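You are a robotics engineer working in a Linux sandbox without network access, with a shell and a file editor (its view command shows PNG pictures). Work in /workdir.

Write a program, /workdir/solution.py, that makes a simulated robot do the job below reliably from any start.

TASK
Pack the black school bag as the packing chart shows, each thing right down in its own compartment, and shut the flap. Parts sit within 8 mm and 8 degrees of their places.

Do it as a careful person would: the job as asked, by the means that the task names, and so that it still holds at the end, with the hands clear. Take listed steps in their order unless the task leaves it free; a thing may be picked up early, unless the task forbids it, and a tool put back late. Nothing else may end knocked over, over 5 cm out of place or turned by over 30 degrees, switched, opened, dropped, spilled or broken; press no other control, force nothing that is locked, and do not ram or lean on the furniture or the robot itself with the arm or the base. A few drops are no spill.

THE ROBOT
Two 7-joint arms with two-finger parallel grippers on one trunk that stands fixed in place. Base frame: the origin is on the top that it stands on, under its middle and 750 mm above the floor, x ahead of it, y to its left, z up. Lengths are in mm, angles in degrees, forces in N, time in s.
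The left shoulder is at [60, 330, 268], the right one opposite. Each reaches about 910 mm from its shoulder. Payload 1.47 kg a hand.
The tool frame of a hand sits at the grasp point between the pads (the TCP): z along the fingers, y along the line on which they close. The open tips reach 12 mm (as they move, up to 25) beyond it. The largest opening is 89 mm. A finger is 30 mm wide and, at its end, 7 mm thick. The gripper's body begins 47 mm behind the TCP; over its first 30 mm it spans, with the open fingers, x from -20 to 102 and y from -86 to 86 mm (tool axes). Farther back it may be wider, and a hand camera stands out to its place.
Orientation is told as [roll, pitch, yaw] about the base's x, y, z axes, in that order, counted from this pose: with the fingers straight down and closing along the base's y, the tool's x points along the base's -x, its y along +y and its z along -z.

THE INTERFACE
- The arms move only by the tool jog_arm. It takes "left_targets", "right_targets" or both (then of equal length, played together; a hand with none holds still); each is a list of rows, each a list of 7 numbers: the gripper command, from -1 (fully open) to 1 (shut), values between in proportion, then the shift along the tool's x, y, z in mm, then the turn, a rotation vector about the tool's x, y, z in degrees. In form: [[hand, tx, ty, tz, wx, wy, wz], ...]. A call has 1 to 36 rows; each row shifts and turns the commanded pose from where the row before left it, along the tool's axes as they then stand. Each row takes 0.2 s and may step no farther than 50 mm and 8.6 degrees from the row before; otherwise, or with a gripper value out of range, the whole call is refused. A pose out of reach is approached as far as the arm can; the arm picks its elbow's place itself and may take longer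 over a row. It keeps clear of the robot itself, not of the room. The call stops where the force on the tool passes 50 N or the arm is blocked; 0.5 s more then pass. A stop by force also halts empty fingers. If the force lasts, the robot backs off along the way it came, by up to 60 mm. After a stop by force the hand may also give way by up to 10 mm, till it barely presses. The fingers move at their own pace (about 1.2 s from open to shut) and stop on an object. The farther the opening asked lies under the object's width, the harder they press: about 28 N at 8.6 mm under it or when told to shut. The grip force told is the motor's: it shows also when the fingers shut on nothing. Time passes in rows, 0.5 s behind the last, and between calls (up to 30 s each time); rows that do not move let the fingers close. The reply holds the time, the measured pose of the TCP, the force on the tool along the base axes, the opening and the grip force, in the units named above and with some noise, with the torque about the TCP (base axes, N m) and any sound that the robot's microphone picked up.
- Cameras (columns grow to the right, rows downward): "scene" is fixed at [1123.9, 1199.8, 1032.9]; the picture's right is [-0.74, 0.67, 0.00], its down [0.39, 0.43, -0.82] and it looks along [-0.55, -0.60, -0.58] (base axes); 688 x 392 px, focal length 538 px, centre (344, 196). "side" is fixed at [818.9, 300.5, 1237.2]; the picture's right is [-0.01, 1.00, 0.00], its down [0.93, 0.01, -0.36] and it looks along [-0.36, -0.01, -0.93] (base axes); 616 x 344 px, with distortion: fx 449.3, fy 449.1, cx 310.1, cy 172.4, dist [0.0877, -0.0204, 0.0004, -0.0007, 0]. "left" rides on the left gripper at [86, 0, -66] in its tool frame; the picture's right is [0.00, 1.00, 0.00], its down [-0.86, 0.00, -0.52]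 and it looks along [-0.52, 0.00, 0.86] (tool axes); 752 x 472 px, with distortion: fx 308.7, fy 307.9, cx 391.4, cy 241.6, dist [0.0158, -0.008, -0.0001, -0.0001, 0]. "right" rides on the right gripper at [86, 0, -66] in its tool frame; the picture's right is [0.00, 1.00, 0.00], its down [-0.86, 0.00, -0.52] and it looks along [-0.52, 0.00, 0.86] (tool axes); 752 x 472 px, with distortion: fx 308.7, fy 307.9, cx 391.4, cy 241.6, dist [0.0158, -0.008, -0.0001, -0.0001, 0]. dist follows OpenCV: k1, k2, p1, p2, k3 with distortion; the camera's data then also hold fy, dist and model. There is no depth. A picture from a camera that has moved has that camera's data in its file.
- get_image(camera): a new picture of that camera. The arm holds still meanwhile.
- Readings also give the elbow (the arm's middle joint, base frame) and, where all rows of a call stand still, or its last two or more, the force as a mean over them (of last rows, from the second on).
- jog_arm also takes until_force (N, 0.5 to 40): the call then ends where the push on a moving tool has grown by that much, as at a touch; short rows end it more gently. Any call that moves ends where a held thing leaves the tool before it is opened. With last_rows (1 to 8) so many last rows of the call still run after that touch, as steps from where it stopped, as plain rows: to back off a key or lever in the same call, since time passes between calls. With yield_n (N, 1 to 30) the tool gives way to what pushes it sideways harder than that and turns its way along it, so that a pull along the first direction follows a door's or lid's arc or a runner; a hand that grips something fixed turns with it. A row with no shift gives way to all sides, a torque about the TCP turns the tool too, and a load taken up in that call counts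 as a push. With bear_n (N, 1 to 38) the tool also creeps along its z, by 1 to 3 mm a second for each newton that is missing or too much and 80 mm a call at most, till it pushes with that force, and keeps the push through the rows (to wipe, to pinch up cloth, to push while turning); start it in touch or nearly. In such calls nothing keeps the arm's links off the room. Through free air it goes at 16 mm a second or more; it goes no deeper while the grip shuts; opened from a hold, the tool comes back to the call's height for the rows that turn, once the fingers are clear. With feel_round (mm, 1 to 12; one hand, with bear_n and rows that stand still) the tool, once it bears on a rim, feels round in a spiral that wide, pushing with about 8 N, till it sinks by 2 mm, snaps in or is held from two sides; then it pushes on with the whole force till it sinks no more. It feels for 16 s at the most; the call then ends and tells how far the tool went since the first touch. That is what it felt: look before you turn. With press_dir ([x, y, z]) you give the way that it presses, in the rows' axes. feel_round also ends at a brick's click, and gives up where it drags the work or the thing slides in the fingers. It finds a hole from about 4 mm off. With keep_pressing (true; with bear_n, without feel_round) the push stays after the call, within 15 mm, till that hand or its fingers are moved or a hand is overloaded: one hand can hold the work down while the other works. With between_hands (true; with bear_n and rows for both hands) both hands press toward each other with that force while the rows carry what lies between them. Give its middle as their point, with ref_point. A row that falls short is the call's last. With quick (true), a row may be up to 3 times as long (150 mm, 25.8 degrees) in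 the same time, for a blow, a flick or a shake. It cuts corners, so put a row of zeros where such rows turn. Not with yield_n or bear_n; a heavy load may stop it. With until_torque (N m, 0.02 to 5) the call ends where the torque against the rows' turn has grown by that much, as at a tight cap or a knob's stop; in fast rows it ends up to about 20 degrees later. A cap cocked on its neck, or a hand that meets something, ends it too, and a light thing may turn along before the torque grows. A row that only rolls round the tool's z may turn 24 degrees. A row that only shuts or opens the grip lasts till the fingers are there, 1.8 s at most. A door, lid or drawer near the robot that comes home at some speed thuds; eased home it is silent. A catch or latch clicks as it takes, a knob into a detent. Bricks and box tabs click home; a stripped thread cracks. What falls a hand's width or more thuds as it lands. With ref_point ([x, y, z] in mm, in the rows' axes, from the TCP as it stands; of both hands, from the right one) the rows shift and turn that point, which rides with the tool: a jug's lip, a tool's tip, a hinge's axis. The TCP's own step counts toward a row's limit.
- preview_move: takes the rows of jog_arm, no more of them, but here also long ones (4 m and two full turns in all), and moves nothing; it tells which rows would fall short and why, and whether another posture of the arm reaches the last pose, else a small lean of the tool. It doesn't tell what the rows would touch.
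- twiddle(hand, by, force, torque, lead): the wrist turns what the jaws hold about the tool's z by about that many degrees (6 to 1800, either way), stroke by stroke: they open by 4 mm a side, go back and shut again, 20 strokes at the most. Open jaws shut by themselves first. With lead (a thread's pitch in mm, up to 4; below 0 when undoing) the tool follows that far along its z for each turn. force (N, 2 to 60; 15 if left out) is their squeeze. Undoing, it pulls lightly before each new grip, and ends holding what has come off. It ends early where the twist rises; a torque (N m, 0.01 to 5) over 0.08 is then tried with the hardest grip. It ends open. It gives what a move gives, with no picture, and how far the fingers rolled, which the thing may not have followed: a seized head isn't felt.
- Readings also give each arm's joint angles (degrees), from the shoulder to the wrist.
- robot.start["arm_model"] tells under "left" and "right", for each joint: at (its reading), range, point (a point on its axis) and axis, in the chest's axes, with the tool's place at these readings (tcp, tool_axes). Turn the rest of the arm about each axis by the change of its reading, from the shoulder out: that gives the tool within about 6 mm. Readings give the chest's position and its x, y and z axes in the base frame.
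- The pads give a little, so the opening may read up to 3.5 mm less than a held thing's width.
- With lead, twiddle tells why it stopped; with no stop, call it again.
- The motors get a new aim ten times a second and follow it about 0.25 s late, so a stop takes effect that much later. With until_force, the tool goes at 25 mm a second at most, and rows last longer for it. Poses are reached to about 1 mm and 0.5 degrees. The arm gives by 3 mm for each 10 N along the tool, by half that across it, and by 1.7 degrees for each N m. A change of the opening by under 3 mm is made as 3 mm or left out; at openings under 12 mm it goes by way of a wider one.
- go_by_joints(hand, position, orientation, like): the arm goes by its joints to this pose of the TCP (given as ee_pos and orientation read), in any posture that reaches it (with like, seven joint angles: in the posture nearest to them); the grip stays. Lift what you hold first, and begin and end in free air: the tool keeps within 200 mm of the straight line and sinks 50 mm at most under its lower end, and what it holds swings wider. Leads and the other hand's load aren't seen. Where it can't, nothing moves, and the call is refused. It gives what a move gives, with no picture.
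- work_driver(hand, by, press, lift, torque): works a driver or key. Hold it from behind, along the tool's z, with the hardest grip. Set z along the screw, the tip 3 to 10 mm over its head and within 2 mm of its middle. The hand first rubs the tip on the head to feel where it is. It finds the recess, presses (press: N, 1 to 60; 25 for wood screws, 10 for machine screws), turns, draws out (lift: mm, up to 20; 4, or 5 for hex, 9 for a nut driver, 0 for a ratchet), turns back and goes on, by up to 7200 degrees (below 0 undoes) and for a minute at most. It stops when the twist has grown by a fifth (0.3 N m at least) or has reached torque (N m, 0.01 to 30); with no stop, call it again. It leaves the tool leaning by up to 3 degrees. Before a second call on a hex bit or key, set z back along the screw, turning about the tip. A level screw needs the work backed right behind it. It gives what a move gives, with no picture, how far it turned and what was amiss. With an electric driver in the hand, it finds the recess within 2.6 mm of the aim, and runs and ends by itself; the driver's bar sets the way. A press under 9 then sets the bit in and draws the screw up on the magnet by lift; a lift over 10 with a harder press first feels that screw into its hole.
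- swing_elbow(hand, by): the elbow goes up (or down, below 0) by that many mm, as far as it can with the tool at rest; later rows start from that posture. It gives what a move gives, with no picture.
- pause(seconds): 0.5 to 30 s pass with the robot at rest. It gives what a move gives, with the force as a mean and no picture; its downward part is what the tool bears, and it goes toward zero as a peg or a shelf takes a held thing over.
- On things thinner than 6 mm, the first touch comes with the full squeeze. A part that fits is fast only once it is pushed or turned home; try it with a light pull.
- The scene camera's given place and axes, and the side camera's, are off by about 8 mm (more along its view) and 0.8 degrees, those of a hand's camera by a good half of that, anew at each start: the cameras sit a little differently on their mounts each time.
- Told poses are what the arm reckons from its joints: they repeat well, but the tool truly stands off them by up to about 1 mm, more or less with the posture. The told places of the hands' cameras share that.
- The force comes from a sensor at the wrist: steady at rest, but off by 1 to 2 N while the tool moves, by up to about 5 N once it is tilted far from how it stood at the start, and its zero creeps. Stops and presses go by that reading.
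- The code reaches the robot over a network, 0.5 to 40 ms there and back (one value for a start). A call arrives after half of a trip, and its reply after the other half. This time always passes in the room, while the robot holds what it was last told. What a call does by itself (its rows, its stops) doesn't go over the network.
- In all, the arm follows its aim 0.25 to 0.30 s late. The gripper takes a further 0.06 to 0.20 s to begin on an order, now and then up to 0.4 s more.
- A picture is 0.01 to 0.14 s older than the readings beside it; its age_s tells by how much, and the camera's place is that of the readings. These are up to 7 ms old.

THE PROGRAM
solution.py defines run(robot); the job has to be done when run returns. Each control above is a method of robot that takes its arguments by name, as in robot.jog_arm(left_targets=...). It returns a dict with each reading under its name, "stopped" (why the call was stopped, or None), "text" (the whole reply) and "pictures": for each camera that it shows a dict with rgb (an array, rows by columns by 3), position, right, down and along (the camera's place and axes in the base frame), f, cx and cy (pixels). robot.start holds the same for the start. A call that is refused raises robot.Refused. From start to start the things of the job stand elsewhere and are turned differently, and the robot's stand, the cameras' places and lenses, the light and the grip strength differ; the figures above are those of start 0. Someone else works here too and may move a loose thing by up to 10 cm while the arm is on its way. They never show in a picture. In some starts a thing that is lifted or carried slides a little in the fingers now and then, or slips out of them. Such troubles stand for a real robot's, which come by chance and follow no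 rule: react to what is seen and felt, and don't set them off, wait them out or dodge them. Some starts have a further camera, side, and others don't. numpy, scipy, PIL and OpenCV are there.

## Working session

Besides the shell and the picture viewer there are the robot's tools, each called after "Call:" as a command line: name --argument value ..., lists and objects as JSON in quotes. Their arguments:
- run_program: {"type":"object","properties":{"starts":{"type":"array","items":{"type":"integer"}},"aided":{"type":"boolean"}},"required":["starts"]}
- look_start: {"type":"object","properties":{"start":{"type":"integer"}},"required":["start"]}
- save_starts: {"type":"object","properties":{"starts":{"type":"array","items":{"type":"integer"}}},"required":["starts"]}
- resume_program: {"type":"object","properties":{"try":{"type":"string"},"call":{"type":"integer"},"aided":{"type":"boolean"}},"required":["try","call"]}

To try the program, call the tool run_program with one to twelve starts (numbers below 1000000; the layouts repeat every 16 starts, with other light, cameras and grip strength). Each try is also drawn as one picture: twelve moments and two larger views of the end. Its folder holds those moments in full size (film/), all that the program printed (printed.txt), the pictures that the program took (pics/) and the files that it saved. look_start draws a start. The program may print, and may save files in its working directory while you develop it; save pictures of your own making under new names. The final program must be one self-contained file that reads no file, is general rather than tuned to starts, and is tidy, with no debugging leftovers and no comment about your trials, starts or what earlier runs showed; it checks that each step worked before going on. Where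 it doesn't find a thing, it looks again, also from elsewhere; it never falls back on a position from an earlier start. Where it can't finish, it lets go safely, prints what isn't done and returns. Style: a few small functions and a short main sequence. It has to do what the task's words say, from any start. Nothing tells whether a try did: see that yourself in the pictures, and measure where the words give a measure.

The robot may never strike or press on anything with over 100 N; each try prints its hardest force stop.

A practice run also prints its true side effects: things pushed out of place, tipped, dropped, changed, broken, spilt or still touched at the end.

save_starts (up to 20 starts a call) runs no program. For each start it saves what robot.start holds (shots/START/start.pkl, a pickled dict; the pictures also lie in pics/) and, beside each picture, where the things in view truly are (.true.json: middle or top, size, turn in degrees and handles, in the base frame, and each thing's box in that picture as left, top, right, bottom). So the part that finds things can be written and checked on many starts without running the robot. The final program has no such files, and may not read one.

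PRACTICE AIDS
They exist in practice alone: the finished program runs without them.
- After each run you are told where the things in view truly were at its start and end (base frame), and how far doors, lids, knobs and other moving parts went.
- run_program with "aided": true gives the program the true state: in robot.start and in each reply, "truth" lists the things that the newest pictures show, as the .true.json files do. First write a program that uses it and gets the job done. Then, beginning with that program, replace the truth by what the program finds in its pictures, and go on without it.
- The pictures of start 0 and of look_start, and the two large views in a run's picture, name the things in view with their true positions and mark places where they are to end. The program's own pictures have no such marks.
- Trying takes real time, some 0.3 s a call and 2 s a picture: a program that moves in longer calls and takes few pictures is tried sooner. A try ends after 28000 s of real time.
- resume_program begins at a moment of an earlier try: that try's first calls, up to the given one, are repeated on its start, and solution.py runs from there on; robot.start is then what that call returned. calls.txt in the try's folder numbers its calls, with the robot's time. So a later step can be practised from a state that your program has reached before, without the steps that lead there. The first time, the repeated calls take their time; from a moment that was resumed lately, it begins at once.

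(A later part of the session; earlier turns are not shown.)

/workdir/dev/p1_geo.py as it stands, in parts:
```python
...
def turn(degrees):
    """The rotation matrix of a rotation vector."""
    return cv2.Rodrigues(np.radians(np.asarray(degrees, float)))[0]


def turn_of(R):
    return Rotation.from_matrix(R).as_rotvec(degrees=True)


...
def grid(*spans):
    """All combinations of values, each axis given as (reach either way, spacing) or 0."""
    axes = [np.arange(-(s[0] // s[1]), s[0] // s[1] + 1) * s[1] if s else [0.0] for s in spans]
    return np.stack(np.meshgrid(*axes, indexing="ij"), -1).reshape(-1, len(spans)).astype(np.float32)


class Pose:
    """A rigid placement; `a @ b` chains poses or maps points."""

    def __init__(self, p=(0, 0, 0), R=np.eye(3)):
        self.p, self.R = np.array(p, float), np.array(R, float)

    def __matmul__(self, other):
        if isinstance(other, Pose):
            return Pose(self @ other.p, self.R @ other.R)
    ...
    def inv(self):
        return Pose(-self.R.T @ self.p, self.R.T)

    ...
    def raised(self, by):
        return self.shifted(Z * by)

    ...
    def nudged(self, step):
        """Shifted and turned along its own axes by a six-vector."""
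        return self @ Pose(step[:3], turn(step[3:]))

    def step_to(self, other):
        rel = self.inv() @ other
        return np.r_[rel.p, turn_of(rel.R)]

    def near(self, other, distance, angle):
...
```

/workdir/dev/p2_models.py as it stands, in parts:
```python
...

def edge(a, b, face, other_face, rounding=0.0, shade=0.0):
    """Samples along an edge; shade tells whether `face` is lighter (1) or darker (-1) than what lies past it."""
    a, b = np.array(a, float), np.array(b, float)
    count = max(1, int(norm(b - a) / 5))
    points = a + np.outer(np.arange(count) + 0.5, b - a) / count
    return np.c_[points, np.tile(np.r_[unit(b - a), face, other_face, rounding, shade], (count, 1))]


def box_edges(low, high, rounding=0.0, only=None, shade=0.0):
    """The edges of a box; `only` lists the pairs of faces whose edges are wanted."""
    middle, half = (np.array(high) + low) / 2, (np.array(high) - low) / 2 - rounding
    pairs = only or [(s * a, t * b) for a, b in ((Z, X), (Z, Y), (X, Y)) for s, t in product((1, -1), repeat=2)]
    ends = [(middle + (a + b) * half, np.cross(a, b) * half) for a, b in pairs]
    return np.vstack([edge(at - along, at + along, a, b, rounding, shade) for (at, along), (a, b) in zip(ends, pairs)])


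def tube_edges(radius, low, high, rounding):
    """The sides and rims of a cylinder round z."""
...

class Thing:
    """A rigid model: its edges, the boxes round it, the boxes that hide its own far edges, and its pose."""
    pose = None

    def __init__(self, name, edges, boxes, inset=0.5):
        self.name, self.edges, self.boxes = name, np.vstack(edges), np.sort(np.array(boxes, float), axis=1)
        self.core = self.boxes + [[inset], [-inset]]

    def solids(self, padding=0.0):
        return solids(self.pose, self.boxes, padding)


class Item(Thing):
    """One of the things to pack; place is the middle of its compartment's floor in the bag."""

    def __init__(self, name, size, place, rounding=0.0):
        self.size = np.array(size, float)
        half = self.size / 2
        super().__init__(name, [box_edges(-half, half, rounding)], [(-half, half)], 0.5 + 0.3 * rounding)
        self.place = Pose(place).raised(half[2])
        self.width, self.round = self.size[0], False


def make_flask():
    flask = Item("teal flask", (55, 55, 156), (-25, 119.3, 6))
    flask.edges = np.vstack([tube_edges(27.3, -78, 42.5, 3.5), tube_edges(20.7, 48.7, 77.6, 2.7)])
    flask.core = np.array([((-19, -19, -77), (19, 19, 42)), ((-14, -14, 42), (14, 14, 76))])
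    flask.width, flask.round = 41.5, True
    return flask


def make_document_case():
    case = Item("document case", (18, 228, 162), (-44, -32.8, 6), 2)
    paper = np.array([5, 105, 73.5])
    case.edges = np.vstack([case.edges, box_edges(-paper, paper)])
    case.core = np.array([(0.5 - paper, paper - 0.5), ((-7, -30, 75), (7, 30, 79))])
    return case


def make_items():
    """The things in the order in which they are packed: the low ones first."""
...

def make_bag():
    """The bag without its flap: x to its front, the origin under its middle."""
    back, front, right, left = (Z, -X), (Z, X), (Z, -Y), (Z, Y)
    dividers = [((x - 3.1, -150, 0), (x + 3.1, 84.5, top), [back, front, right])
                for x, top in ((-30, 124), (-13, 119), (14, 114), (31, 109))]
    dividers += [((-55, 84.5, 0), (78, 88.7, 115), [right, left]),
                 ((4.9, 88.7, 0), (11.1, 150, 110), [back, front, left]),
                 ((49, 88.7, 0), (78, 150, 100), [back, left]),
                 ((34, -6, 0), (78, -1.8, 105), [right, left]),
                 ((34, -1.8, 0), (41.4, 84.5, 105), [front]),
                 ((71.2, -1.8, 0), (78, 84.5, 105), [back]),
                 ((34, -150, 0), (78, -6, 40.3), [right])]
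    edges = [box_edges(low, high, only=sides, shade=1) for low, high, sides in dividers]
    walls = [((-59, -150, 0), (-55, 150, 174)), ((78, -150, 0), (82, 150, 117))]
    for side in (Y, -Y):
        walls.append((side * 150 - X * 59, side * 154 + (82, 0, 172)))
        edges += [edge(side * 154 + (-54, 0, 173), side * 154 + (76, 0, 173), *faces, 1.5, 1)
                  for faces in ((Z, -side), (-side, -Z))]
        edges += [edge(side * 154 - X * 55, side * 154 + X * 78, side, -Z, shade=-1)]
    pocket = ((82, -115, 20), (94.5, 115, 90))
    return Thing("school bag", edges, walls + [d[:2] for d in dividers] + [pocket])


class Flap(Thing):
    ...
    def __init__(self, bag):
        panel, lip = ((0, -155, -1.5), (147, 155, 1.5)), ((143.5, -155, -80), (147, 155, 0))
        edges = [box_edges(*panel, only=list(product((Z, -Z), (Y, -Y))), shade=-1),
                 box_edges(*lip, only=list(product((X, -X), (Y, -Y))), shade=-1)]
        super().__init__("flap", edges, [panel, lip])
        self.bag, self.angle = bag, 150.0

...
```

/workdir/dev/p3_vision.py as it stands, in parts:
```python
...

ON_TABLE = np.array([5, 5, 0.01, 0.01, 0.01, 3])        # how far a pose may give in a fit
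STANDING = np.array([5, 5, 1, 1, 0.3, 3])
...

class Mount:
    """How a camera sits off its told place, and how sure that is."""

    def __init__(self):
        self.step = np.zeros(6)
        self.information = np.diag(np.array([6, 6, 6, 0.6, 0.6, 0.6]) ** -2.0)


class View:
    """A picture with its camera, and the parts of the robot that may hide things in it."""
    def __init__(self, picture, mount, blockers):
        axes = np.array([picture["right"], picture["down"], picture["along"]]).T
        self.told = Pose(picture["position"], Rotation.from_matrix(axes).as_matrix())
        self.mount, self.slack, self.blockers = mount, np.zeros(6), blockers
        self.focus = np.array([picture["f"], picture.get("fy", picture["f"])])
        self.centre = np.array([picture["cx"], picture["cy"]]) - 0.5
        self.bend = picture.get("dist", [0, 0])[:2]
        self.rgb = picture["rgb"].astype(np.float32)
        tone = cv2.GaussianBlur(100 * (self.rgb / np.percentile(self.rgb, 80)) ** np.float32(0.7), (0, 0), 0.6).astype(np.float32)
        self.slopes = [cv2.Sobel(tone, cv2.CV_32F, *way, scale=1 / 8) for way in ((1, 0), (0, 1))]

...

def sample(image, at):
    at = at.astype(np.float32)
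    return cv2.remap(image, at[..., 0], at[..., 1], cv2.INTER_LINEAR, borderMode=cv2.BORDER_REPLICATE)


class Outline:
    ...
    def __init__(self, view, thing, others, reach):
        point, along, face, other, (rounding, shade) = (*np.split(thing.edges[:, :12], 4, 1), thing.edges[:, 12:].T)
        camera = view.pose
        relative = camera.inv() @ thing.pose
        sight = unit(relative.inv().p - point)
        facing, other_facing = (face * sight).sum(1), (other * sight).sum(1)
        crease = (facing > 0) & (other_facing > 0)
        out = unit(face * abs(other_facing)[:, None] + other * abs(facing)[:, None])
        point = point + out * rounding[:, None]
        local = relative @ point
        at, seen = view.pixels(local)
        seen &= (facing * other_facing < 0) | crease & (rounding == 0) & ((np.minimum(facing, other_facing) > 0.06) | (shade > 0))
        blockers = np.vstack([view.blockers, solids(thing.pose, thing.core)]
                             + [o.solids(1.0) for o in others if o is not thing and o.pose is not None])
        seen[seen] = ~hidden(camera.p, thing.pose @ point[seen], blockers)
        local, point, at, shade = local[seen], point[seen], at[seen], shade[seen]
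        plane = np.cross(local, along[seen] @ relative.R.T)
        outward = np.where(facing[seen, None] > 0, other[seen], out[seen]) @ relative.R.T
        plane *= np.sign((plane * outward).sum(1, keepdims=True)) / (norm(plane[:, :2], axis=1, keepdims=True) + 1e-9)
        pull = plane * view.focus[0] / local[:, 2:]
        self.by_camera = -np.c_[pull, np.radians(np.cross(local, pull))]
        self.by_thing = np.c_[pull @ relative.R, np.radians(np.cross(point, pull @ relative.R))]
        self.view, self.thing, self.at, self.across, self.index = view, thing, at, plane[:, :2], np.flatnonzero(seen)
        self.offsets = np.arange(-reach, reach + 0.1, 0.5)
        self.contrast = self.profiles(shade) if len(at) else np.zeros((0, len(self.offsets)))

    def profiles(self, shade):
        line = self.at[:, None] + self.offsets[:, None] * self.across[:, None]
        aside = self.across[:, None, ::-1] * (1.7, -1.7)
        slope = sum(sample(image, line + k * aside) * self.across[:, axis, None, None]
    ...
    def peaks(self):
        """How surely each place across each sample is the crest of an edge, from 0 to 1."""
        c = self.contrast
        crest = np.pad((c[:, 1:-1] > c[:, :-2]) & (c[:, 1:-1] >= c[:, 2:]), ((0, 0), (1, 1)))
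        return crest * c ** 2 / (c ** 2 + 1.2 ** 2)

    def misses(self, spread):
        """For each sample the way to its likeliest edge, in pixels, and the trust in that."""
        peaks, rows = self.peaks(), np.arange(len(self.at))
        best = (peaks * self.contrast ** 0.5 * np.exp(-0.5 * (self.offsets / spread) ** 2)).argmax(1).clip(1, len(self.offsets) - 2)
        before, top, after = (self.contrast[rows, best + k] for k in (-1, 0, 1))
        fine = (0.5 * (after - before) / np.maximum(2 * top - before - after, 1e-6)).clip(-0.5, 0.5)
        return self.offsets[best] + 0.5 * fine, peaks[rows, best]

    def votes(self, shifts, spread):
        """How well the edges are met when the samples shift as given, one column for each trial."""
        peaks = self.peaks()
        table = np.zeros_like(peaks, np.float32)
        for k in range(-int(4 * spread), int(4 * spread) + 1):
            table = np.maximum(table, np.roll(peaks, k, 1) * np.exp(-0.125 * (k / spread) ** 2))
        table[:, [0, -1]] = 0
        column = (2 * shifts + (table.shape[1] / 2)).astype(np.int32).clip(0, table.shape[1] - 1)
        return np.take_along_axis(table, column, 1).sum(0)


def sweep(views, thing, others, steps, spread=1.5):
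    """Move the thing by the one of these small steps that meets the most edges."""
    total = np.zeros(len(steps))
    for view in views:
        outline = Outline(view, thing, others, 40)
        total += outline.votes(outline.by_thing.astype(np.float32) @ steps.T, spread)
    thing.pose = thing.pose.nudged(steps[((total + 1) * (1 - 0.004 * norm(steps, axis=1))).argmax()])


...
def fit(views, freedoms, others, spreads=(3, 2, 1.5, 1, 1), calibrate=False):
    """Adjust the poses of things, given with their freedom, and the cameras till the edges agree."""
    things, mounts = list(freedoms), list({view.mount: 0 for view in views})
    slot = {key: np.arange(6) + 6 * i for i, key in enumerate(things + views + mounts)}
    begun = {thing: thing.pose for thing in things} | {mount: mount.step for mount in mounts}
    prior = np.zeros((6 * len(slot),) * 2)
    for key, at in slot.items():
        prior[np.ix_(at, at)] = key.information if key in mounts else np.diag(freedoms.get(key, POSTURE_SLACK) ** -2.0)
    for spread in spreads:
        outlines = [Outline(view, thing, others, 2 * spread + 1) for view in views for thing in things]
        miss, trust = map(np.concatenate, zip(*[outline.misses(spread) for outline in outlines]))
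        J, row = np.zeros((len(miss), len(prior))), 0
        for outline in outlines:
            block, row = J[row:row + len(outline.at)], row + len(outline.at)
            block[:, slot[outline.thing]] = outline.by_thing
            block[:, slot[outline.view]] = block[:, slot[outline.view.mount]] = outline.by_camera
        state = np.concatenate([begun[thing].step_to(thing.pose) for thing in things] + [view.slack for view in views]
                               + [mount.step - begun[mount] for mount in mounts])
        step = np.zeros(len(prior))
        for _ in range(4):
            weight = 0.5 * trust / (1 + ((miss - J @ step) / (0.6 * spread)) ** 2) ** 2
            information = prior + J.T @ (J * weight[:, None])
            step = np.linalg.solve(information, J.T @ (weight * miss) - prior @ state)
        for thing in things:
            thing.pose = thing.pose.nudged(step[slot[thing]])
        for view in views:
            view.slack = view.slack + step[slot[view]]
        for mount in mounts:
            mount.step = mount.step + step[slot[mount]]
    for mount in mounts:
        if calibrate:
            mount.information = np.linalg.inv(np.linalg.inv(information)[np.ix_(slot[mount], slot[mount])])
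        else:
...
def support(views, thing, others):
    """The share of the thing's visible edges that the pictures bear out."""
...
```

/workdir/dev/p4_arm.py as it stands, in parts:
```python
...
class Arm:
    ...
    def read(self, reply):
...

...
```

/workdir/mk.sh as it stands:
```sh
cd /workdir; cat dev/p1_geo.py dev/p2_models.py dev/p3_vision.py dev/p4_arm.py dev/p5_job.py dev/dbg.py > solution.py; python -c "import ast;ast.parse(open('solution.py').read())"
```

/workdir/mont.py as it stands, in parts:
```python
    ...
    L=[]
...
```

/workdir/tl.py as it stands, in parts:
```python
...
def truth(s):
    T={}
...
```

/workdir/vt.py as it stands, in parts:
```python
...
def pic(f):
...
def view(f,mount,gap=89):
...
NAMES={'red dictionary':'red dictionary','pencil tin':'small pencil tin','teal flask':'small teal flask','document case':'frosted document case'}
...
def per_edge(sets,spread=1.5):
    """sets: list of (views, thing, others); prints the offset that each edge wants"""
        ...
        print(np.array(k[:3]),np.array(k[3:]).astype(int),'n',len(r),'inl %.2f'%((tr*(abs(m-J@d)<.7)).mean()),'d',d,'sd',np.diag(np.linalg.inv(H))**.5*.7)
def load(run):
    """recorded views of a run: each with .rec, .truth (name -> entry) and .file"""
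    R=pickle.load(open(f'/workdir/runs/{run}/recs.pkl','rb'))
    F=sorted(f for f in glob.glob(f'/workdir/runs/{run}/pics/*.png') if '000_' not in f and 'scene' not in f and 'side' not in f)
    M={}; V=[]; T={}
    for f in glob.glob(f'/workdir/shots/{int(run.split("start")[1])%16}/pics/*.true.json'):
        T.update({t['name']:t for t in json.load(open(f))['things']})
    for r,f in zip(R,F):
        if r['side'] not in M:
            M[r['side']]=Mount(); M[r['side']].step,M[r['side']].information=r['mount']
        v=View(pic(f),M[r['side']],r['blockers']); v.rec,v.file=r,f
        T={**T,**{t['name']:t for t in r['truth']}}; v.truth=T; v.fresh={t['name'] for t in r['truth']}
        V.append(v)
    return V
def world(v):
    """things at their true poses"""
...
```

```bash
cd /workdir; cp -r dev dev_010; python - <<'E'
import re
p=open('dev/p1_geo.py').read()
p=p.replace('''    def step_to(self, other):
        rel = self.inv() @ other
        return np.r_[rel.p, turn_of(rel.R)]
''','''    def moved(self, step):
        """Shifted and turned along the base's axes by a six-vector."""
        return Pose(self.p + step[:3], turn(step[3:]) @ self.R)

    def step_to(self, other):
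        rel = self.inv() @ other
        return np.r_[rel.p, turn_of(rel.R)]
''')
p=p.replace('''class Pose:''','''def twice(R):
    """The rotation as it acts on six-vectors of shift and turn."""
    return np.kron(np.eye(2), R)


class Pose:''')
open('dev/p1_geo.py','w').write(p)

p=open('dev/p2_models.py').read()
a=p.index('class Thing:'); b=p.index('def make_bag')
p=p[:a]+'''class Thing:
    """A rigid model: its edges, the boxes round it, the boxes that hide its own far edges, its colours and its pose.

    A colour is log(red / green), log(blue / green) and log(brightness), all against those of the desk.
    """
    pose = None

    def __init__(self, name, edges, boxes, colours, inset=0.5):
        self.name, self.edges, self.boxes = name, np.vstack(edges), np.sort(np.array(boxes, float), axis=1)
        self.core, self.colours = self.boxes + [[inset], [-inset]], np.array(colours, np.float32)

    def solids(self, padding=0.0):
        return solids(self.pose, self.boxes, padding)


class Item(Thing):
    """One of the things to pack; place is the middle of its compartment's floor in the bag."""

    def __init__(self, name, size, place, colours, rounding=0.0):
        self.size = np.array(size, float)
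        half = self.size / 2
        super().__init__(name, [box_edges(-half, half, rounding)], [(-half, half)], colours, 0.5 + 0.3 * rounding)
        self.place = Pose(place).raised(half[2])
        self.width, self.round = self.size[0], False
        self.inside = grid(*[(1, 0.5)] * 3) * (half - 3)

    def marks(self, R):
        """Points that show in its colours from above, when it is turned by R."""
        points = self.inside @ R.T
        return points[points[:, 2] > points[:, 2].max() - 1]


def make_flask():
    flask = Item("teal flask", (55, 55, 156), (-25, 119.3, 6), [(-0.62, 0.03, -0.55)])
    flask.edges = np.vstack([tube_edges(27.3, -78, 42.5, 3.5), tube_edges(20.7, 48.7, 77.6, 2.7)])
    flask.core = np.array([((-19, -19, -77), (19, 19, 42)), ((-14, -14, 42), (14, 14, 76))])
    flask.inside = flask.inside * (0.7, 0.7, 0.55) - Z * 30
    flask.width, flask.round = 41.5, True
    return flask


def make_document_case():
    case = Item("document case", (18, 228, 162), (-44, -32.8, 6), [(-0.03, 0.16, 0.15)], 2)
    paper = np.array([5, 105, 73.5])
    case.edges = np.vstack([case.edges, box_edges(-paper, paper)])
    case.core = np.array([(0.5 - paper, paper - 0.5), ((-7, -30, 75), (7, 30, 79))])
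    return case


def make_items():
    """The things in the order in which they are packed: the low ones first."""
    flowers = [(0.24, -0.2, 0), (0.54, 0.14, -0.1), (-0.29, -0.23, -0.15), (-0.15, 0.27, 0), (0.11, -0.55, 0)]
    return [Item("red dictionary", (32, 140, 100), (56, -78, 40), [(0.92, -0.05, -0.75)]),
            Item("flowered pencil case", (32, 54, 158), (30, 119.3, 6), flowers, 7),
            make_flask(),
            Item("pencil tin", (24, 82, 160), (56.3, 41.3, 6), [(-0.22, 0.53, -0.8)], 4),
            Item("green exercise book", (7, 226, 144), (22.5, -32.8, 6), [(-0.55, -0.38, -0.35)]),
            Item("beige reading book", (17, 226, 150), (0.5, -32.8, 6), [(0.06, -0.18, 0)]),
            Item("white magazine", (7, 226, 156), (-21.5, -32.8, 6), [(-0.02, 0.08, 0.35)]),
            make_document_case()]


'''+p[b:]
p=p.replace('[d[:2] for d in dividers] + [pocket])','[d[:2] for d in dividers] + [pocket], BLACK)')
p=p.replace('edges, [panel, lip])','edges, [panel, lip], BLACK)')
p=p.replace('''def edge(a, b''','''BLACK = [(-0.04, 0.1, light) for light in (-0.9, -1.5, -2.1, -2.7)]


def edge(a, b''')
open('dev/p2_models.py','w').write(p)

p=open('dev/p3_vision.py').read()
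p=p.replace('''        self.slopes = [cv2''','''        colour = np.log(cv2.GaussianBlur(self.rgb, (0, 0), 0.7) + 6) @ np.float32([[1, 0, 1 / 3], [-1, -1, 1 / 3], [0, 1, 1 / 3]])
        self.colour = colour - np.median(colour[colour[..., 2] > np.median(colour[..., 2])], 0)
        self.slopes = [cv2''')
p=p.replace('''def sample(image, at):''','''def likeness(colour, thing):
    """How well each of these colours suits the thing, from 0 to 1."""
    spreads = np.outer(0.035 + 0.2 * norm(thing.colours[:, :2], axis=1), (1, 1, 0)) + (0, 0, 0.45)
    return np.exp(-0.5 * np.min([(((colour - c) / s) ** 2).sum(-1) for c, s in zip(thing.colours, spreads)], 0))


def sample(image, at):''')
p=p.replace("self.by_thing = np.c_[pull @ relative.R, np.radians(np.cross(point, pull @ relative.R))]",
 "self.by_thing = np.c_[pull, np.radians(np.cross(local - relative.p, pull))] @ twice(camera.R).T")
p=p.replace('''def sweep(views, thing, others, steps, spread=1.5):
    """Move the thing by the one of these small steps that meets the most edges."""
    total = np.zeros(len(steps))
''','''def sweep(views, thing, others, steps, axes=np.eye(3), spread=1.5):
    """Move the thing by the one of these small steps, along these axes, that meets the most edges."""
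    total, steps = np.zeros(len(steps)), (steps @ twice(axes).T).astype(np.float32)
''')
p=p.replace("thing.pose = thing.pose.nudged(steps[","thing.pose = thing.pose.moved(steps[")
p=p.replace("np.diag(freedoms.get(key, POSTURE_SLACK) ** -2.0)","freedoms.get(key, POSTURE_SLACK)")
p=p.replace("[begun[thing].step_to(thing.pose) for thing in things]","[twice(begun[thing].R) @ begun[thing].step_to(thing.pose) for thing in things]")
p=p.replace("thing.pose = thing.pose.nudged(step[slot[thing]])","thing.pose = thing.pose.moved(step[slot[thing]])")
a=p.index('ON_TABLE'); b=p.index('class Mount')
p=p[:a]+'''def give(*spreads, axes=np.eye(3)):
    """The information matrix of a pose that may shift and turn by so much along these axes."""
    return twice(axes) @ np.diag(np.array(spreads, float) ** -2) @ twice(axes).T


ON_TABLE = give(5, 5, 0.01, 0.01, 0.01, 3)
RESTING = give(5, 5, 1.5, 0.5, 0.5, 3)
FREE = give(5, 5, 5, 3, 3, 3)
POSTURE_SLACK = give(0.3, 0.3, 0.3, 0.07, 0.07, 0.07)


'''+p[b:]
p=p.replace("np.diag(np.array([6, 6, 6, 0.6, 0.6, 0.6]) ** -2.0)","give(6, 6, 6, 0.6, 0.6, 0.6)")
open('dev/p3_vision.py','w').write(p)
E
cat > ev.py <<'E'
exec(open('/workdir/vt.py').read())
import functools
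@functools.lru_cache(None)
def L(run): return load(run)
RUNS=[f'010_start{s}' for s in (1,3,4,6,7)]
def same(a,b,n): return a.truth[n]['centre']==b.truth[n]['centre']
def rest_sets(k):
    """view pairs of item k at rest before a pick"""
    for run in RUNS:
        V=L(run)
        for a,b in zip(V,V[1:]):
            if a.rec['stack'][1:3] in (['look','pick'],['look','stand_up']) and (b.rec['stack'][1]=='pick' or b.rec['stack'][1:3]==['look','stand_up']):
                bag,flap,items=world(b); t=items[k]; n=NAMES.get(t.name,t.name)
                tool=b.rec['tool'][0]
                near=min(items,key=lambda i:norm(np.cross(i.pose.p+Z*(i.size[2]/2 if b.rec['stack'][1]=='pick' else 0)-tool,Z))) if b.rec['stack'][1]=='pick' else items[1]
                if near is t and n in a.fresh and n in b.fresh and same(a,b,n): yield run,[a,b],t,[bag,flap]+items
def held_sets(k):
    for run in RUNS:
        V=L(run)
        for a,b in zip(V,V[1:]):
            if a.rec['stack'][1]=='regard' and b.rec['stack'][1]=='regard' and b.rec['call']==a.rec['call']+1 and b.rec['gap']<60:
                bag,flap,items=world(b); t=items[k]
                if norm(t.pose.p-b.rec['tool'][0])<110 and t.pose.p[2]>170: yield run,[a,b],t,[bag,flap]+items
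E
python - <<'E'
exec(open('/workdir/ev.py').read())
for k in (1,3):
    S=list(rest_sets(k))+list(held_sets(k)); print(len(S))
    for run,V,t,al in S: fit(V,{t:give(.5,.5,.5,.5,.5,.5)},al,spreads=(2,1.5))
    per_edge([s[1:] for s in S],2)
E
```

```text
bash:  2710 Killed                     python - <<'E'
exec(open('/workdir/ev.py').read())
for k in (1,3):
    S=list(rest_sets(k))+list(held_sets(k)); print(len(S))
    for run,V,t,al in S: fit(V,{t:give(.5,.5,.5,.5,.5,.5)},al,spreads=(2,1.5))
    per_edge([s[1:] for s in S],2)
E
```

```bash
cd /workdir; free -m | head -2; python - <<'E'
p=open('vt.py').read()
p=p.replace("v=View(pic(f),M[r['side']],r['blockers']); v.rec,v.file=r,f","v=Lazy(); v.mnt=M[r['side']]; v.rec,v.file=r,f")
p=p.replace("def load(run):",'''class Lazy:
    def get(s):
        v=View(pic(s.file),s.mnt,s.rec['blockers']); v.__dict__.update(s.__dict__); return v
def load(run):''')
open('vt.py','w').write(p)
p=open('ev.py').read()
p=p.replace("[a,b],t,","[a.get(),b.get()],t,")
open('ev.py','w').write(p)
E
python - <<'E'
exec(open('/workdir/ev.py').read())
for k in (1,3):
    S=list(rest_sets(k))+list(held_sets(k)); print(len(S))
    for run,V,t,al in S: fit(V,{t:give(.5,.5,.5,.5,.5,.5)},al,spreads=(2,1.5))
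    per_edge([s[1:] for s in S],2)
E
```

```text
               total        used        free      shared  buff/cache   available
Mem:            3984         354        3730          13          48        3630
18
[ 9.  0. 72.] [0 0 1 1 0 0] n 238 inl 0.64 d [ 0.13  0.29 -0.34] sd [0.14 0.11 0.19]
[  9.   0. -72.] [ 0  0 -1  1  0  0] n 120 inl 0.58 d [ 0.24 -0.18  0.41] sd [0.28 0.17 0.56]
[  0. -20.  72.] [ 0  0  1  0 -1  0] n 33 inl 0.91 d [-0.34  0.28 -0.33] sd [0.16 0.22 0.48]
[  0. -20. -72.] [ 0  0 -1  0 -1  0] n 48 inl 0.64 d [-0.36  0.08 -0.18] sd [0.2  0.18 0.87]
[ 9. 20.  0.] [1 0 0 0 1 0] n 588 inl 0.66 d [0.01 0.27 0.54] sd [0.09 0.27 0.31]
[ -9. -20.   0.] [-1  0  0  0 -1  0] n 651 inl 0.83 d [-0.07 -0.25 -1.48] sd [0.04 0.1  0.43]
[  9. -20.   0.] [ 1  0  0  0 -1  0] n 559 inl 0.56 d [ 0.1  -0.3   0.22] sd [0.04 0.11 0.55]
[ -9.   0. -72.] [ 0  0 -1 -1  0  0] n 104 inl 0.71 d [ 0.46 -0.27  1.09] sd [0.34 0.17 0.52]
[ 0. 20. 72.] [0 0 1 0 1 0] n 48 inl 0.62 d [ 0.16 -0.15 -0.13] sd [0.34 0.34 0.24]
[-9. 20.  0.] [-1  0  0  0  1  0] n 196 inl 0.38 d [-0.17  0.46 -0.  ] sd [0.24 0.13 1.19]
[-9.  0. 72.] [ 0  0  1 -1  0  0] n 30 inl 0.84 d [ 0.11 -0.08 -0.15] sd [0.25 0.25 1.13]
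[  0.  20. -72.] [ 0  0 -1  0  1  0] n 42 inl 0.58 d [0.05 0.13 0.09] sd [1.2  0.25 0.35]
19
[-8.  0. 76.] [ 0  0  1 -1  0  0] n 380 inl 0.70 d [ 0.02 -0.1  -0.13] sd [0.04 0.26 0.06]
[  8.   0. -76.] [ 0  0 -1  1  0  0] n 266 inl 0.66 d [-0.32 -0.59  0.17] sd [0.22 0.67 0.36]
[ 0. 37. 76.] [0 0 1 0 1 0] n 21 inl 0.88 d [ 0.88  0.03 -0.01] sd [0.87 0.3  1.26]
[  0. -37.  76.] [ 0  0  1  0 -1  0] n 78 inl 0.63 d [-0.49  0.27  0.22] sd [0.72 0.27 0.29]
[ 8. 37.  0.] [1 0 0 0 1 0] n 780 inl 0.54 d [ 0.09 -0.33 -0.01] sd [0.07 0.11 1.26]
[  8. -37.   0.] [ 1  0  0  0 -1  0] n 543 inl 0.76 d [-0.01  0.18  0.01] sd [0.15 0.17 1.27]
[ 8.  0. 76.] [0 0 1 1 0 0] n 158 inl 0.55 d [-0.17  0.49  0.25] sd [0.14 0.44 1.13]
[  0.  37. -76.] [ 0  0 -1  0  1  0] n 93 inl 0.59 d [-0.5   0.12  0.62] sd [0.96 0.14 0.35]
[-8. 37.  0.] [-1  0  0  0  1  0] n 930 inl 0.47 d [-0.37 -0.69 -0.  ] sd [0.08 0.1  1.25]
```

```bash
cd /workdir; python - <<'E'
p=open('dev/p3_vision.py').read()
p=p.replace('''        self.contrast = self.profiles(shade) if len(at) else np.zeros((0, len(self.offsets)))

    def profiles(self, shade):
        line = self.at[:, None] + self.offsets[:, None] * self.across[:, None]
''','''        self.contrast = self.favour = np.zeros((0, len(self.offsets)))
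        if len(at):
            line = at[:, None] + self.offsets[:, None] * self.across[:, None]
            self.contrast = self.profiles(line, shade)
            within, beyond = (likeness(sample(view.colour, line + k * self.across[:, None]), thing) for k in (-2, 2))
            self.favour = np.where((crease[seen] | (shade > 0))[:, None], 1, FAV + (1 - FAV) * (within - beyond).clip(LOW))

    def profiles(self, line, shade):
''')
p=p.replace("best = (peaks * self.contrast ** 0.5 *","best = (peaks * self.favour * self.contrast ** 0.5 *")
p=p.replace('''        peaks = self.peaks()
        table''','''        peaks = self.peaks() * self.favour
        table''')
p=p.replace("def give(","FAV, LOW = 0.5, -1\n\n\ndef give(")
open('dev/p3_vision.py','w').write(p)
E
cat > ev1.py <<'E'
exec(open('/workdir/ev.py').read())
def evaluate(k,variants):
    res={n:([],[]) for n in variants}
    for mode,sets in enumerate((rest_sets(k),held_sets(k))):
        for run,V,t,al in sets:
            true=t.pose
            tr=V[-1].truth[NAMES.get(t.name,t.name)]
            if mode and tr['tilt']%180>0: continue
            if t.round and mode: true=Pose(true.p,V[-1].rec['poses'][t.name][1])
            for n,setup in variants.items():
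                globals().update(setup); rng=np.random.default_rng(1)
                if mode==0:
                    t.pose=true.moved(rng.uniform(-1,1,6)*(8,8,1,0,0,4))
                    sweep(V,t,al,grid((12,1.5),(12,1.5),0,0,0,(6,1.5))); fit(V,{t:RESTING},al)
                else:
                    A=V[-1].rec['tool'][1]
                    if t.round: A=V[-1].rec['tool'][1]
                    t.pose=true.moved(twice(A)@(rng.uniform(-1,1,6)*(1,0,1,0,.5,0)))
                    sweep(V,t,al,grid((24,2),0,(20,2),0,(15,1.5),0),A); fit(V,{t:give(5,.5,5,.3,3,.3,axes=A)},al)
                e=true.step_to(t.pose)
                if t.round: e[5]=0
                res[n][mode].append(np.r_[e,support(V,t,al)])
    for mode in (0,1):
        for n in variants:
            e=np.array(res[n][mode]); print(t.name[:10].ljust(10),['rest','held'][mode],n.ljust(8),len(e),'rms',np.sqrt((e[:,:6]**2).mean(0)).round(1),'max',abs(e[:,:6]).max(0).round(1),'sup',e[:,6].min().round(2),e[:,6].mean().round(2))
if __name__=='__main__':
    for k in range(8): evaluate(k,{'plain':dict(FAV=1),'half':dict(FAV=.5,LOW=-1),'third':dict(FAV=.3,LOW=0)})
E
time python ev1.py
```

```text
red dictio rest plain    6 rms [0.7 0.8 1.3 0.2 0.1 0.5] max [1.4 1.5 1.6 0.3 0.2 0.9] sup 0.91 0.91
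red dictio rest half     6 rms [0.7 0.8 1.3 0.2 0.1 0.5] max [1.4 1.5 1.6 0.3 0.2 0.9] sup 0.91 0.91
red dictio rest third    6 rms [0.7 0.8 1.3 0.2 0.1 0.5] max [1.4 1.5 1.6 0.3 0.2 0.9] sup 0.91 0.91
red dictio held plain    7 rms [0.2 1.1 1.5 0.3 0.1 0.1] max [0.3 1.6 2.9 0.6 0.2 0.2] sup 0.52 0.71
red dictio held half     7 rms [0.2 1.  1.5 0.3 0.1 0.1] max [0.3 1.6 2.8 0.6 0.2 0.2] sup 0.51 0.72
red dictio held third    7 rms [0.2 1.  1.5 0.3 0.1 0.1] max [0.3 1.6 2.7 0.6 0.2 0.2] sup 0.5 0.73
flowered p rest plain    12 rms [0.6 2.  5.4 1.5 0.  0.7] max [ 1.   6.  14.8  4.7  0.1  2.4] sup 0.17 0.66
flowered p rest half     12 rms [0.9 2.8 4.2 0.9 0.  0.4] max [ 2.3  6.9 11.   2.3  0.1  1.5] sup 0.2 0.67
flowered p rest third    12 rms [0.9 2.8 4.2 0.9 0.  0.4] max [ 2.3  6.9 11.   2.4  0.1  1.5] sup 0.19 0.67
flowered p held plain    4 rms [0.2 1.2 1.1 0.8 0.1 0. ] max [0.4 1.4 2.2 1.  0.2 0. ] sup 0.66 0.74
flowered p held half     4 rms [0.3 1.2 1.  0.6 0.1 0. ] max [0.4 1.4 1.8 1.  0.2 0. ] sup 0.73 0.76
flowered p held third    4 rms [0.3 1.2 1.  0.6 0.1 0. ] max [0.4 1.4 1.8 1.  0.2 0.1] sup 0.74 0.76
teal flask rest plain    5 rms [0.7 0.7 0.5 0.1 0.1 0. ] max [1.2 1.3 0.9 0.1 0.1 0. ] sup 0.55 0.67
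teal flask rest half     5 rms [0.7 0.7 0.5 0.1 0.1 0. ] max [1.2 1.3 0.9 0.1 0.1 0. ] sup 0.55 0.68
teal flask rest third    5 rms [0.7 0.7 0.5 0.1 0.1 0. ] max [1.2 1.3 0.9 0.1 0.1 0. ] sup 0.55 0.68
teal flask held plain    7 rms [1.  0.2 1.1 0.1 0.8 0. ] max [2.5 0.3 2.8 0.2 1.3 0. ] sup 0.51 0.65
teal flask held half     7 rms [1.2 0.2 1.3 0.1 0.9 0. ] max [2.8 0.3 3.2 0.2 1.4 0. ] sup 0.53 0.65
teal flask held third    7 rms [1.3 0.2 1.2 0.1 0.9 0. ] max [2.8 0.3 3.2 0.2 1.4 0. ] sup 0.53 0.65
pencil tin rest plain    7 rms [1.1 0.7 0.8 0.1 0.3 0.9] max [2.  1.6 1.2 0.2 0.3 2.1] sup 0.6 0.73
pencil tin rest half     7 rms [1.1 0.9 1.1 0.1 0.3 0.8] max [2.  1.6 1.9 0.3 0.5 1.9] sup 0.6 0.72
pencil tin rest third    7 rms [1.1 0.9 1.1 0.2 0.3 0.7] max [2.  1.7 1.9 0.3 0.4 1.7] sup 0.6 0.72
pencil tin held plain    7 rms [0.2 0.8 1.  0.5 0.1 0. ] max [0.4 1.6 2.4 0.9 0.2 0.1] sup 0.6 0.68
pencil tin held half     7 rms [0.3 0.8 0.3 0.4 0.1 0.1] max [0.4 1.6 0.6 0.7 0.2 0.1] sup 0.6 0.69
pencil tin held third    7 rms [0.3 0.9 0.6 0.3 0.1 0.1] max [0.6 1.6 1.  0.5 0.2 0.1] sup 0.6 0.73
green exer rest plain    5 rms [1.3 0.6 1.1 0.2 0.3 0.7] max [2.4 0.9 1.7 0.3 0.5 1.2] sup 0.86 0.89
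green exer rest half     5 rms [1.3 0.6 1.1 0.2 0.3 0.7] max [2.4 0.9 1.7 0.3 0.5 1.2] sup 0.86 0.89
green exer rest third    5 rms [1.3 0.6 1.1 0.2 0.3 0.7] max [2.4 0.9 1.7 0.3 0.5 1.2] sup 0.86 0.89
green exer held plain    6 rms [0.2 0.4 0.7 0.2 0.1 0.2] max [0.4 0.6 1.  0.3 0.2 0.3] sup 0.77 0.86
green exer held half     6 rms [0.2 0.3 0.8 0.2 0.1 0.2] max [0.4 0.6 1.1 0.3 0.2 0.3] sup 0.84 0.87
green exer held third    6 rms [0.2 0.3 0.8 0.2 0.1 0.2] max [0.4 0.6 1.1 0.3 0.2 0.3] sup 0.84 0.88
beige read rest plain    5 rms [1.1 0.4 0.7 0.2 0.3 0.8] max [1.9 0.8 1.2 0.3 0.5 1.4] sup 0.78 0.81
beige read rest half     5 rms [1.1 0.4 0.7 0.2 0.3 0.8] max [1.9 0.8 1.2 0.3 0.5 1.4] sup 0.78 0.81
beige read rest third    5 rms [1.1 0.4 0.7 0.2 0.3 0.8] max [1.9 0.8 1.2 0.3 0.5 1.4] sup 0.78 0.8
beige read held plain    7 rms [0.2 0.6 0.6 0.3 0.1 0.2] max [0.4 1.1 1.2 0.4 0.2 0.4] sup 0.7 0.8
beige read held half     7 rms [0.3 0.6 0.4 0.2 0.2 0.2] max [0.4 1.1 0.7 0.4 0.2 0.4] sup 0.7 0.83
beige read held third    7 rms [0.3 0.6 0.4 0.2 0.2 0.2] max [0.4 1.1 0.7 0.4 0.2 0.4] sup 0.7 0.83
white maga rest plain    5 rms [1.3 0.7 1.  0.2 0.3 0.7] max [2.1 1.2 1.2 0.3 0.5 1.4] sup 0.89 0.91
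white maga rest half     5 rms [1.3 0.7 1.  0.2 0.3 0.7] max [2.1 1.2 1.2 0.3 0.5 1.4] sup 0.89 0.91
white maga rest third    5 rms [1.3 0.7 1.  0.2 0.2 0.7] max [2.1 1.2 1.2 0.3 0.3 1.4] sup 0.79 0.89
white maga held plain    8 rms [0.3 0.7 0.6 0.2 0.2 0.2] max [0.6 1.2 1.5 0.3 0.4 0.3] sup 0.78 0.88
white maga held half     8 rms [0.3 0.7 0.6 0.2 0.2 0.2] max [0.6 1.2 1.5 0.3 0.5 0.3] sup 0.78 0.88
white maga held third    8 rms [0.3 0.7 0.6 0.2 0.2 0.2] max [0.6 1.2 1.5 0.3 0.5 0.3] sup 0.78 0.88
document c rest plain    6 rms [1.2 0.8 1.6 0.1 0.3 0.7] max [1.8 1.2 2.6 0.1 0.4 1.3] sup 0.77 0.84
document c rest half     6 rms [1.2 0.9 1.6 0.1 0.3 0.7] max [1.8 1.2 2.6 0.1 0.4 1.3] sup 0.77 0.84
document c rest third    6 rms [1.2 0.9 1.6 0.1 0.3 0.7] max [1.8 1.2 2.6 0.1 0.4 1.3] sup 0.77 0.84
document c held plain    5 rms [0.2 0.4 0.9 0.2 0.2 0.2] max [0.4 0.6 1.6 0.3 0.3 0.4] sup 0.78 0.86
document c held half     5 rms [0.3 0.4 0.9 0.1 0.2 0.3] max [0.4 0.6 1.6 0.3 0.4 0.6] sup 0.84 0.88
document c held third    5 rms [0.3 0.4 0.9 0.1 0.2 0.3] max [0.4 0.6 1.6 0.3 0.4 0.6] sup 0.84 0.88
real	0m54.279s
user	1m20.686s
sys	0m0.393s
```

```bash
cd /workdir; grep -n -B4 -A3 "slipped" runs/010_start{6,7}/printed.txt | cut -c1-330 | sed 's/runs.010_//' | head -44; grep -n -A7 "^stand (" runs/010_start7/printed.txt | cut -c1-260 | head -12; grep -h "^regard" runs/010_start{1,3}/printed.txt | sed 's/np.float64//g' | awk '{print $2, $(NF-3), $(NF-2),$(NF-1),$NF}' | tr '\n' ';'
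```

```text
start6/printed.txt-321-  [251] 330.6 jog_arm R [280.9, -139.3, 173.9] [-0.4, 0.2, -84.0] F[0.1, 0.1, 0.0] gap 18.0/21.7 q[-8, -45, 44, 154, 33, 66, -84] 
start6/printed.txt-322-  [252] 332.0 jog_arm R [280.4, -140.0, 231.6] [-0.3, 0.2, -84.0] F[-0.2, 0.1, -0.1] gap 0.0/17.6 q[-8, -48, 39, 147, 29, 76, -83] {'stopped': 'stopped in row 5 (right hand): the held thing left the tool; the commanded pose is now the measured one'}
start6/printed.txt-323-  [253] 334.0 jog_arm R [280.6, -139.9, 231.6] [-0.3, 0.2, -84.1] F[0.0, 0.1, 0.0] gap 88.9/0.1 q[-8, -48, 39, 146, 29, 76, -83] 
start6/printed.txt-324-  [254] 335.7 jog_arm R [280.3, -140.2, 400.6] [-0.2, 0.2, -84.1] F[-0.1, 0.1, -0.4] gap 88.9/0.0 q[-11, -43, 30, 118, 20, 100, -80] 
start6/printed.txt:325:the document case slipped out of the fingers
start6/printed.txt-326-GUESS moved document case [ 280.33 -139.96  145.54] [0.   0.26 6.01] [282.0, -137.0, 89.0] 96.0 0
start6/printed.txt-327-enter left 49 [ 10.  17. -34.  76.  30. 127.  31.] 3
start6/printed.txt-328-  [258] 336.7 go_by_joints L [464.1, 344.3, 378.4] [0.0, -42.1, -133.1] F[-0.3, 0.0, -1.0] gap 88.9/0.0 q[10, 18, -34, 76, 30, 127, 31] 
--
start7/printed.txt-32-  [29] 42.5 jog_arm L [357.2, 490.6, 107.1] [0.0, 0.1, -86.3] F[0.1, 0.1, 0.1] gap 32.1/20.8 q[47, -49, -74, 149, -55, 63, 107] 
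start7/printed.txt-33-  [30] 43.7 jog_arm L [356.7, 490.1, 167.3] [0.1, 0.2, -86.2] F[-0.2, 0.1, 0.0] gap 0.0/0.9 q[43, -52, -63, 145, -48, 72, 105] {'stopped': 'stopped in row 4 (left hand): the held thing left the tool; the commanded pose is now the measured one'}
start7/printed.txt-34-  [31] 45.7 jog_arm L [356.9, 490.2, 167.1] [0.1, 0.1, -86.2] F[0.0, 0.0, 0.0] gap 88.8/0.1 q[43, -52, -63, 145, -48, 72, 105] 
start7/printed.txt-35-  [32] 47.6 jog_arm L [356.5, 489.0, 399.7] [0.1, 0.2, -86.3] F[-0.1, -0.1, -0.1] gap 88.8/0.1 q[46, -45, -43, 111, -30, 103, 99] 
start7/printed.txt:36:the red dictionary slipped out of the fingers
start7/printed.txt-37-GUESS moved red dictionary [356.66 490.47 113.03] [ 0.14 -0.1   3.86] [359.0, 491.0, 54.0] 93.0 0
start7/printed.txt-38-enter right 60 [29. 24. -1. 70. 41. 96. 78.] 3
start7/printed.txt-39-  [36] 48.6 go_by_joints R [467.1, 75.8, 378.3] [0.1, -42.0, 130.9] F[-0.2, 0.2, 0.0] gap 88.8/0.0 q[28, 24, 0, 70, 41, 96, 78] 
--
start7/printed.txt-165-  T 142 small pencil tin [465.0, -96.0, 135.0] 103.0 0 -> [464.0, -102.0, 88.0] 103.0 0
start7/printed.txt-166-  [142] 173.1 jog_arm R [464.8, -103.0, 345.8] [-0.2, 14.0, -77.1] F[0.0, -0.2, 0.2] gap 0.0/17.4 q[26, -5, -3, 105, 14, 78, -83] {'stopped': 'stopped in row 4 (right hand): the held thing left the tool; the commanded pose is now the measured one'}
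start7/printed.txt-167-  [143] 175.4 jog_arm R [465.0, -103.0, 346.2] [-0.2, 14.0, -77.1] F[0.0, 0.1, 0.3] gap 88.8/0.1 q[26, -5, -3, 105, 14, 78, -83] 
start7/printed.txt-168-  [144] 176.4 jog_arm R [464.6, -103.1, 399.8] [-0.2, 13.9, -77.2] F[0.0, 0.1, -0.2] gap 88.8/0.0 q[25, -4, -3, 95, 14, 87, -81] 
start7/printed.txt:169:the pencil tin slipped out of the fingers
start7/printed.txt-170-GUESS moved pencil tin [463.1  -97.24 262.36] [ 0.04  0.15 13.21] [464.0, -102.0, 88.0] 103.0 0
start7/printed.txt-171-enter left 58 [ 10.  20. -36.  73.  31. 128.  30.] 2
start7/printed.txt-172-  [148] 177.3 go_by_joints L [472.0, 348.3, 378.1] [-0.2, -41.8, -133.1] F[-0.5, 0.1, 0.4] gap 88.5/0.1 q[12, 20, -37, 73, 31, 128, 30] 
--
start7/printed.txt-183-  [158] 190.2 jog_arm R [466.6, -108.2, 172.1] [-0.2, 13.9, -77.3] F[-0.2, -0.1, 0.4] gap 24.0/20.4 q[24, 1, -1, 127, 18, 51, -91] 
start7/printed.txt-184-  [159] 191.6 jog_arm R [465.9, -108.2, 227.1] [-0.2, 13.9, -77.3] F[-0.4, -0.3, 0.4] gap 0.0/15.7 q[24, -3, -1, 122, 16, 60, -88] {'stopped': 'stopped in row 5 (right hand): the held thing left the tool; the commanded pose is now the measured one'}
start7/printed.txt-185-  [160] 193.5 jog_arm R [466.0, -108.2, 227.0] [-0.2, 13.9, -77.3] F[-0.1, -0.2, 0.2] gap 88.5/0.1 q[24, -3, -1, 122, 16, 60, -88] 
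start7/printed.txt-186-  [161] 195.1 jog_arm R [465.4, -108.6, 399.3] [-0.2, 13.9, -77.3] F[0.0, 0.1, 0.0] gap 88.5/0.1 q[23, -4, -1, 95, 14, 87, -82] 
start7/printed.txt:187:the pencil tin slipped out of the fingers
start7/printed.txt-188-GUESS moved pencil tin [ 463.9  -102.51  142.87] [-0.    0.18 12.87] [466.0, -104.0, 88.0] 103.0 0
start7/printed.txt-189-enter left 58 [ 10.  20. -36.  73.  31. 128.  30.] 2
start7/printed.txt-190-  [165] 196.0 go_by_joints L [472.0, 348.3, 378.1] [-0.2, -41.8, -133.1] F[-0.4, 0.0, 0.3] gap 88.5/0.0 q[12, 20, -37, 73, 31, 128, 30] 
85:stand (20, 1, -1, -45)
86-  [74] 99.8 jog_arm L [433.9, 564.6, 162.7] [-2.9, -20.8, -85.3] F[-0.1, -0.4, 0.3] gap 74.7/0.2 q[-15, 11, -26, 115, 20, 72, 44] 
87-  T 75 flowered pencil case [436.0, 504.0, 20.0] -176.0 90 -> [396.0, 503.0, 20.0] -176.0 90
88-  [75] 101.0 jog_arm L [433.8, 565.3, 78.1] [-2.9, -20.9, -85.3] F[-0.2, -0.2, -0.1] gap 74.7/0.0 q[-17, 19, -24, 119, 26, 61, 37] 
89-  T 76 flowered pencil case [396.0, 503.0, 20.0] -176.0 90 -> [372.0, 502.0, 20.0] -175.0 90
90-  [76] 103.0 jog_arm L [434.3, 565.2, 55.5] [-3.0, -20.8, -85.3] F[-0.1, -0.2, 1.6] gap 75.3/0.8 q[-17, 22, -23, 120, 28, 58, 36] {'stopped': "stopped in row 7 (left hand): the force on the tool changed by as much as was asked; the commanded pose now lies o
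91-  [77] 104.1 jog_arm L [433.2, 564.8, 155.0] [-2.8, -20.7, -85.3] F[-0.2, -0.3, -0.3] gap 74.7/0.2 q[-16, 11, -26, 116, 21, 70, 43] 
92-the fingers met something over the flowered pencil case
red [(0.62), (0.77), (0.88), (0.83)];red [(0.62), (0.55), (0.43), (0.81)];flowered [(0.69), (0.51), (0.91), (0.64)];flowered [(0.78), (0.58), (0.9), (0.77)];teal [(0.75), (0.27), (0.92), (0.91)];teal [(0.71), (0.48), (0.91), (0.94)];pencil [(0.78), (0.57), (0.8), (0.81)];pencil [(0.76), (0.61), (0.47), (0.9)];pencil [(0.62), (0.49), (0.81), (0.91)];pencil [(0.78), (0.63), (0.64), (0.87)];green [(0.86), (0.52), (0.85), (0.91)];green [(0.91), (0.64), (0.44), (0.89)];beige [(0.9), (0.65), (0.82), (0.0)];beige [(0.66), (0.48), (0.35), (0.65)];white [(0.89), (0.5), (0.59), (0.49)];white [(0.86), (0.45), (0.53), (0.2)];document [(0.82), (0.72), (0.56), (0.4)];document [(0.84), (0.68), (0.56), (0.31)];document [(0.88), (0.71), (0.49), (0.16)];red [(0.86), (0.56), (0.89), (0.89)];red [(0.8), (0.78), (0.79), (0.91)];flowered [(0.66), (0.76), (0.93), (0.77)];flowered [(0.77), (0.68), (0.9), (0.92)];teal [(0.75), (0.45), (0.95), (0.91)];teal [(0.83), (0.44), (0.9), (0.91)];pencil [(0.53), (0.64), (0.94), (0.73)];pencil [(0.66), (0.83), (0.91), (0.72)];green [(0.79), (0.74), (0.93), (0.89)];green [(0.86), (0.71), (0.83), (0.87)];beige [(0.82), (0.8), (0.91), (0.0)];beige [(0.87), (0.79), (0.87), (0.57)];white [(0.91), (0.72), (0.89), (0.54)];white [(0.72), (0.74), (0.88), (0.52)];document [(0.9), (0.85), (0.88), (0.13)];document [(0.79), (0.87), (0.87), (0.0)];
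```

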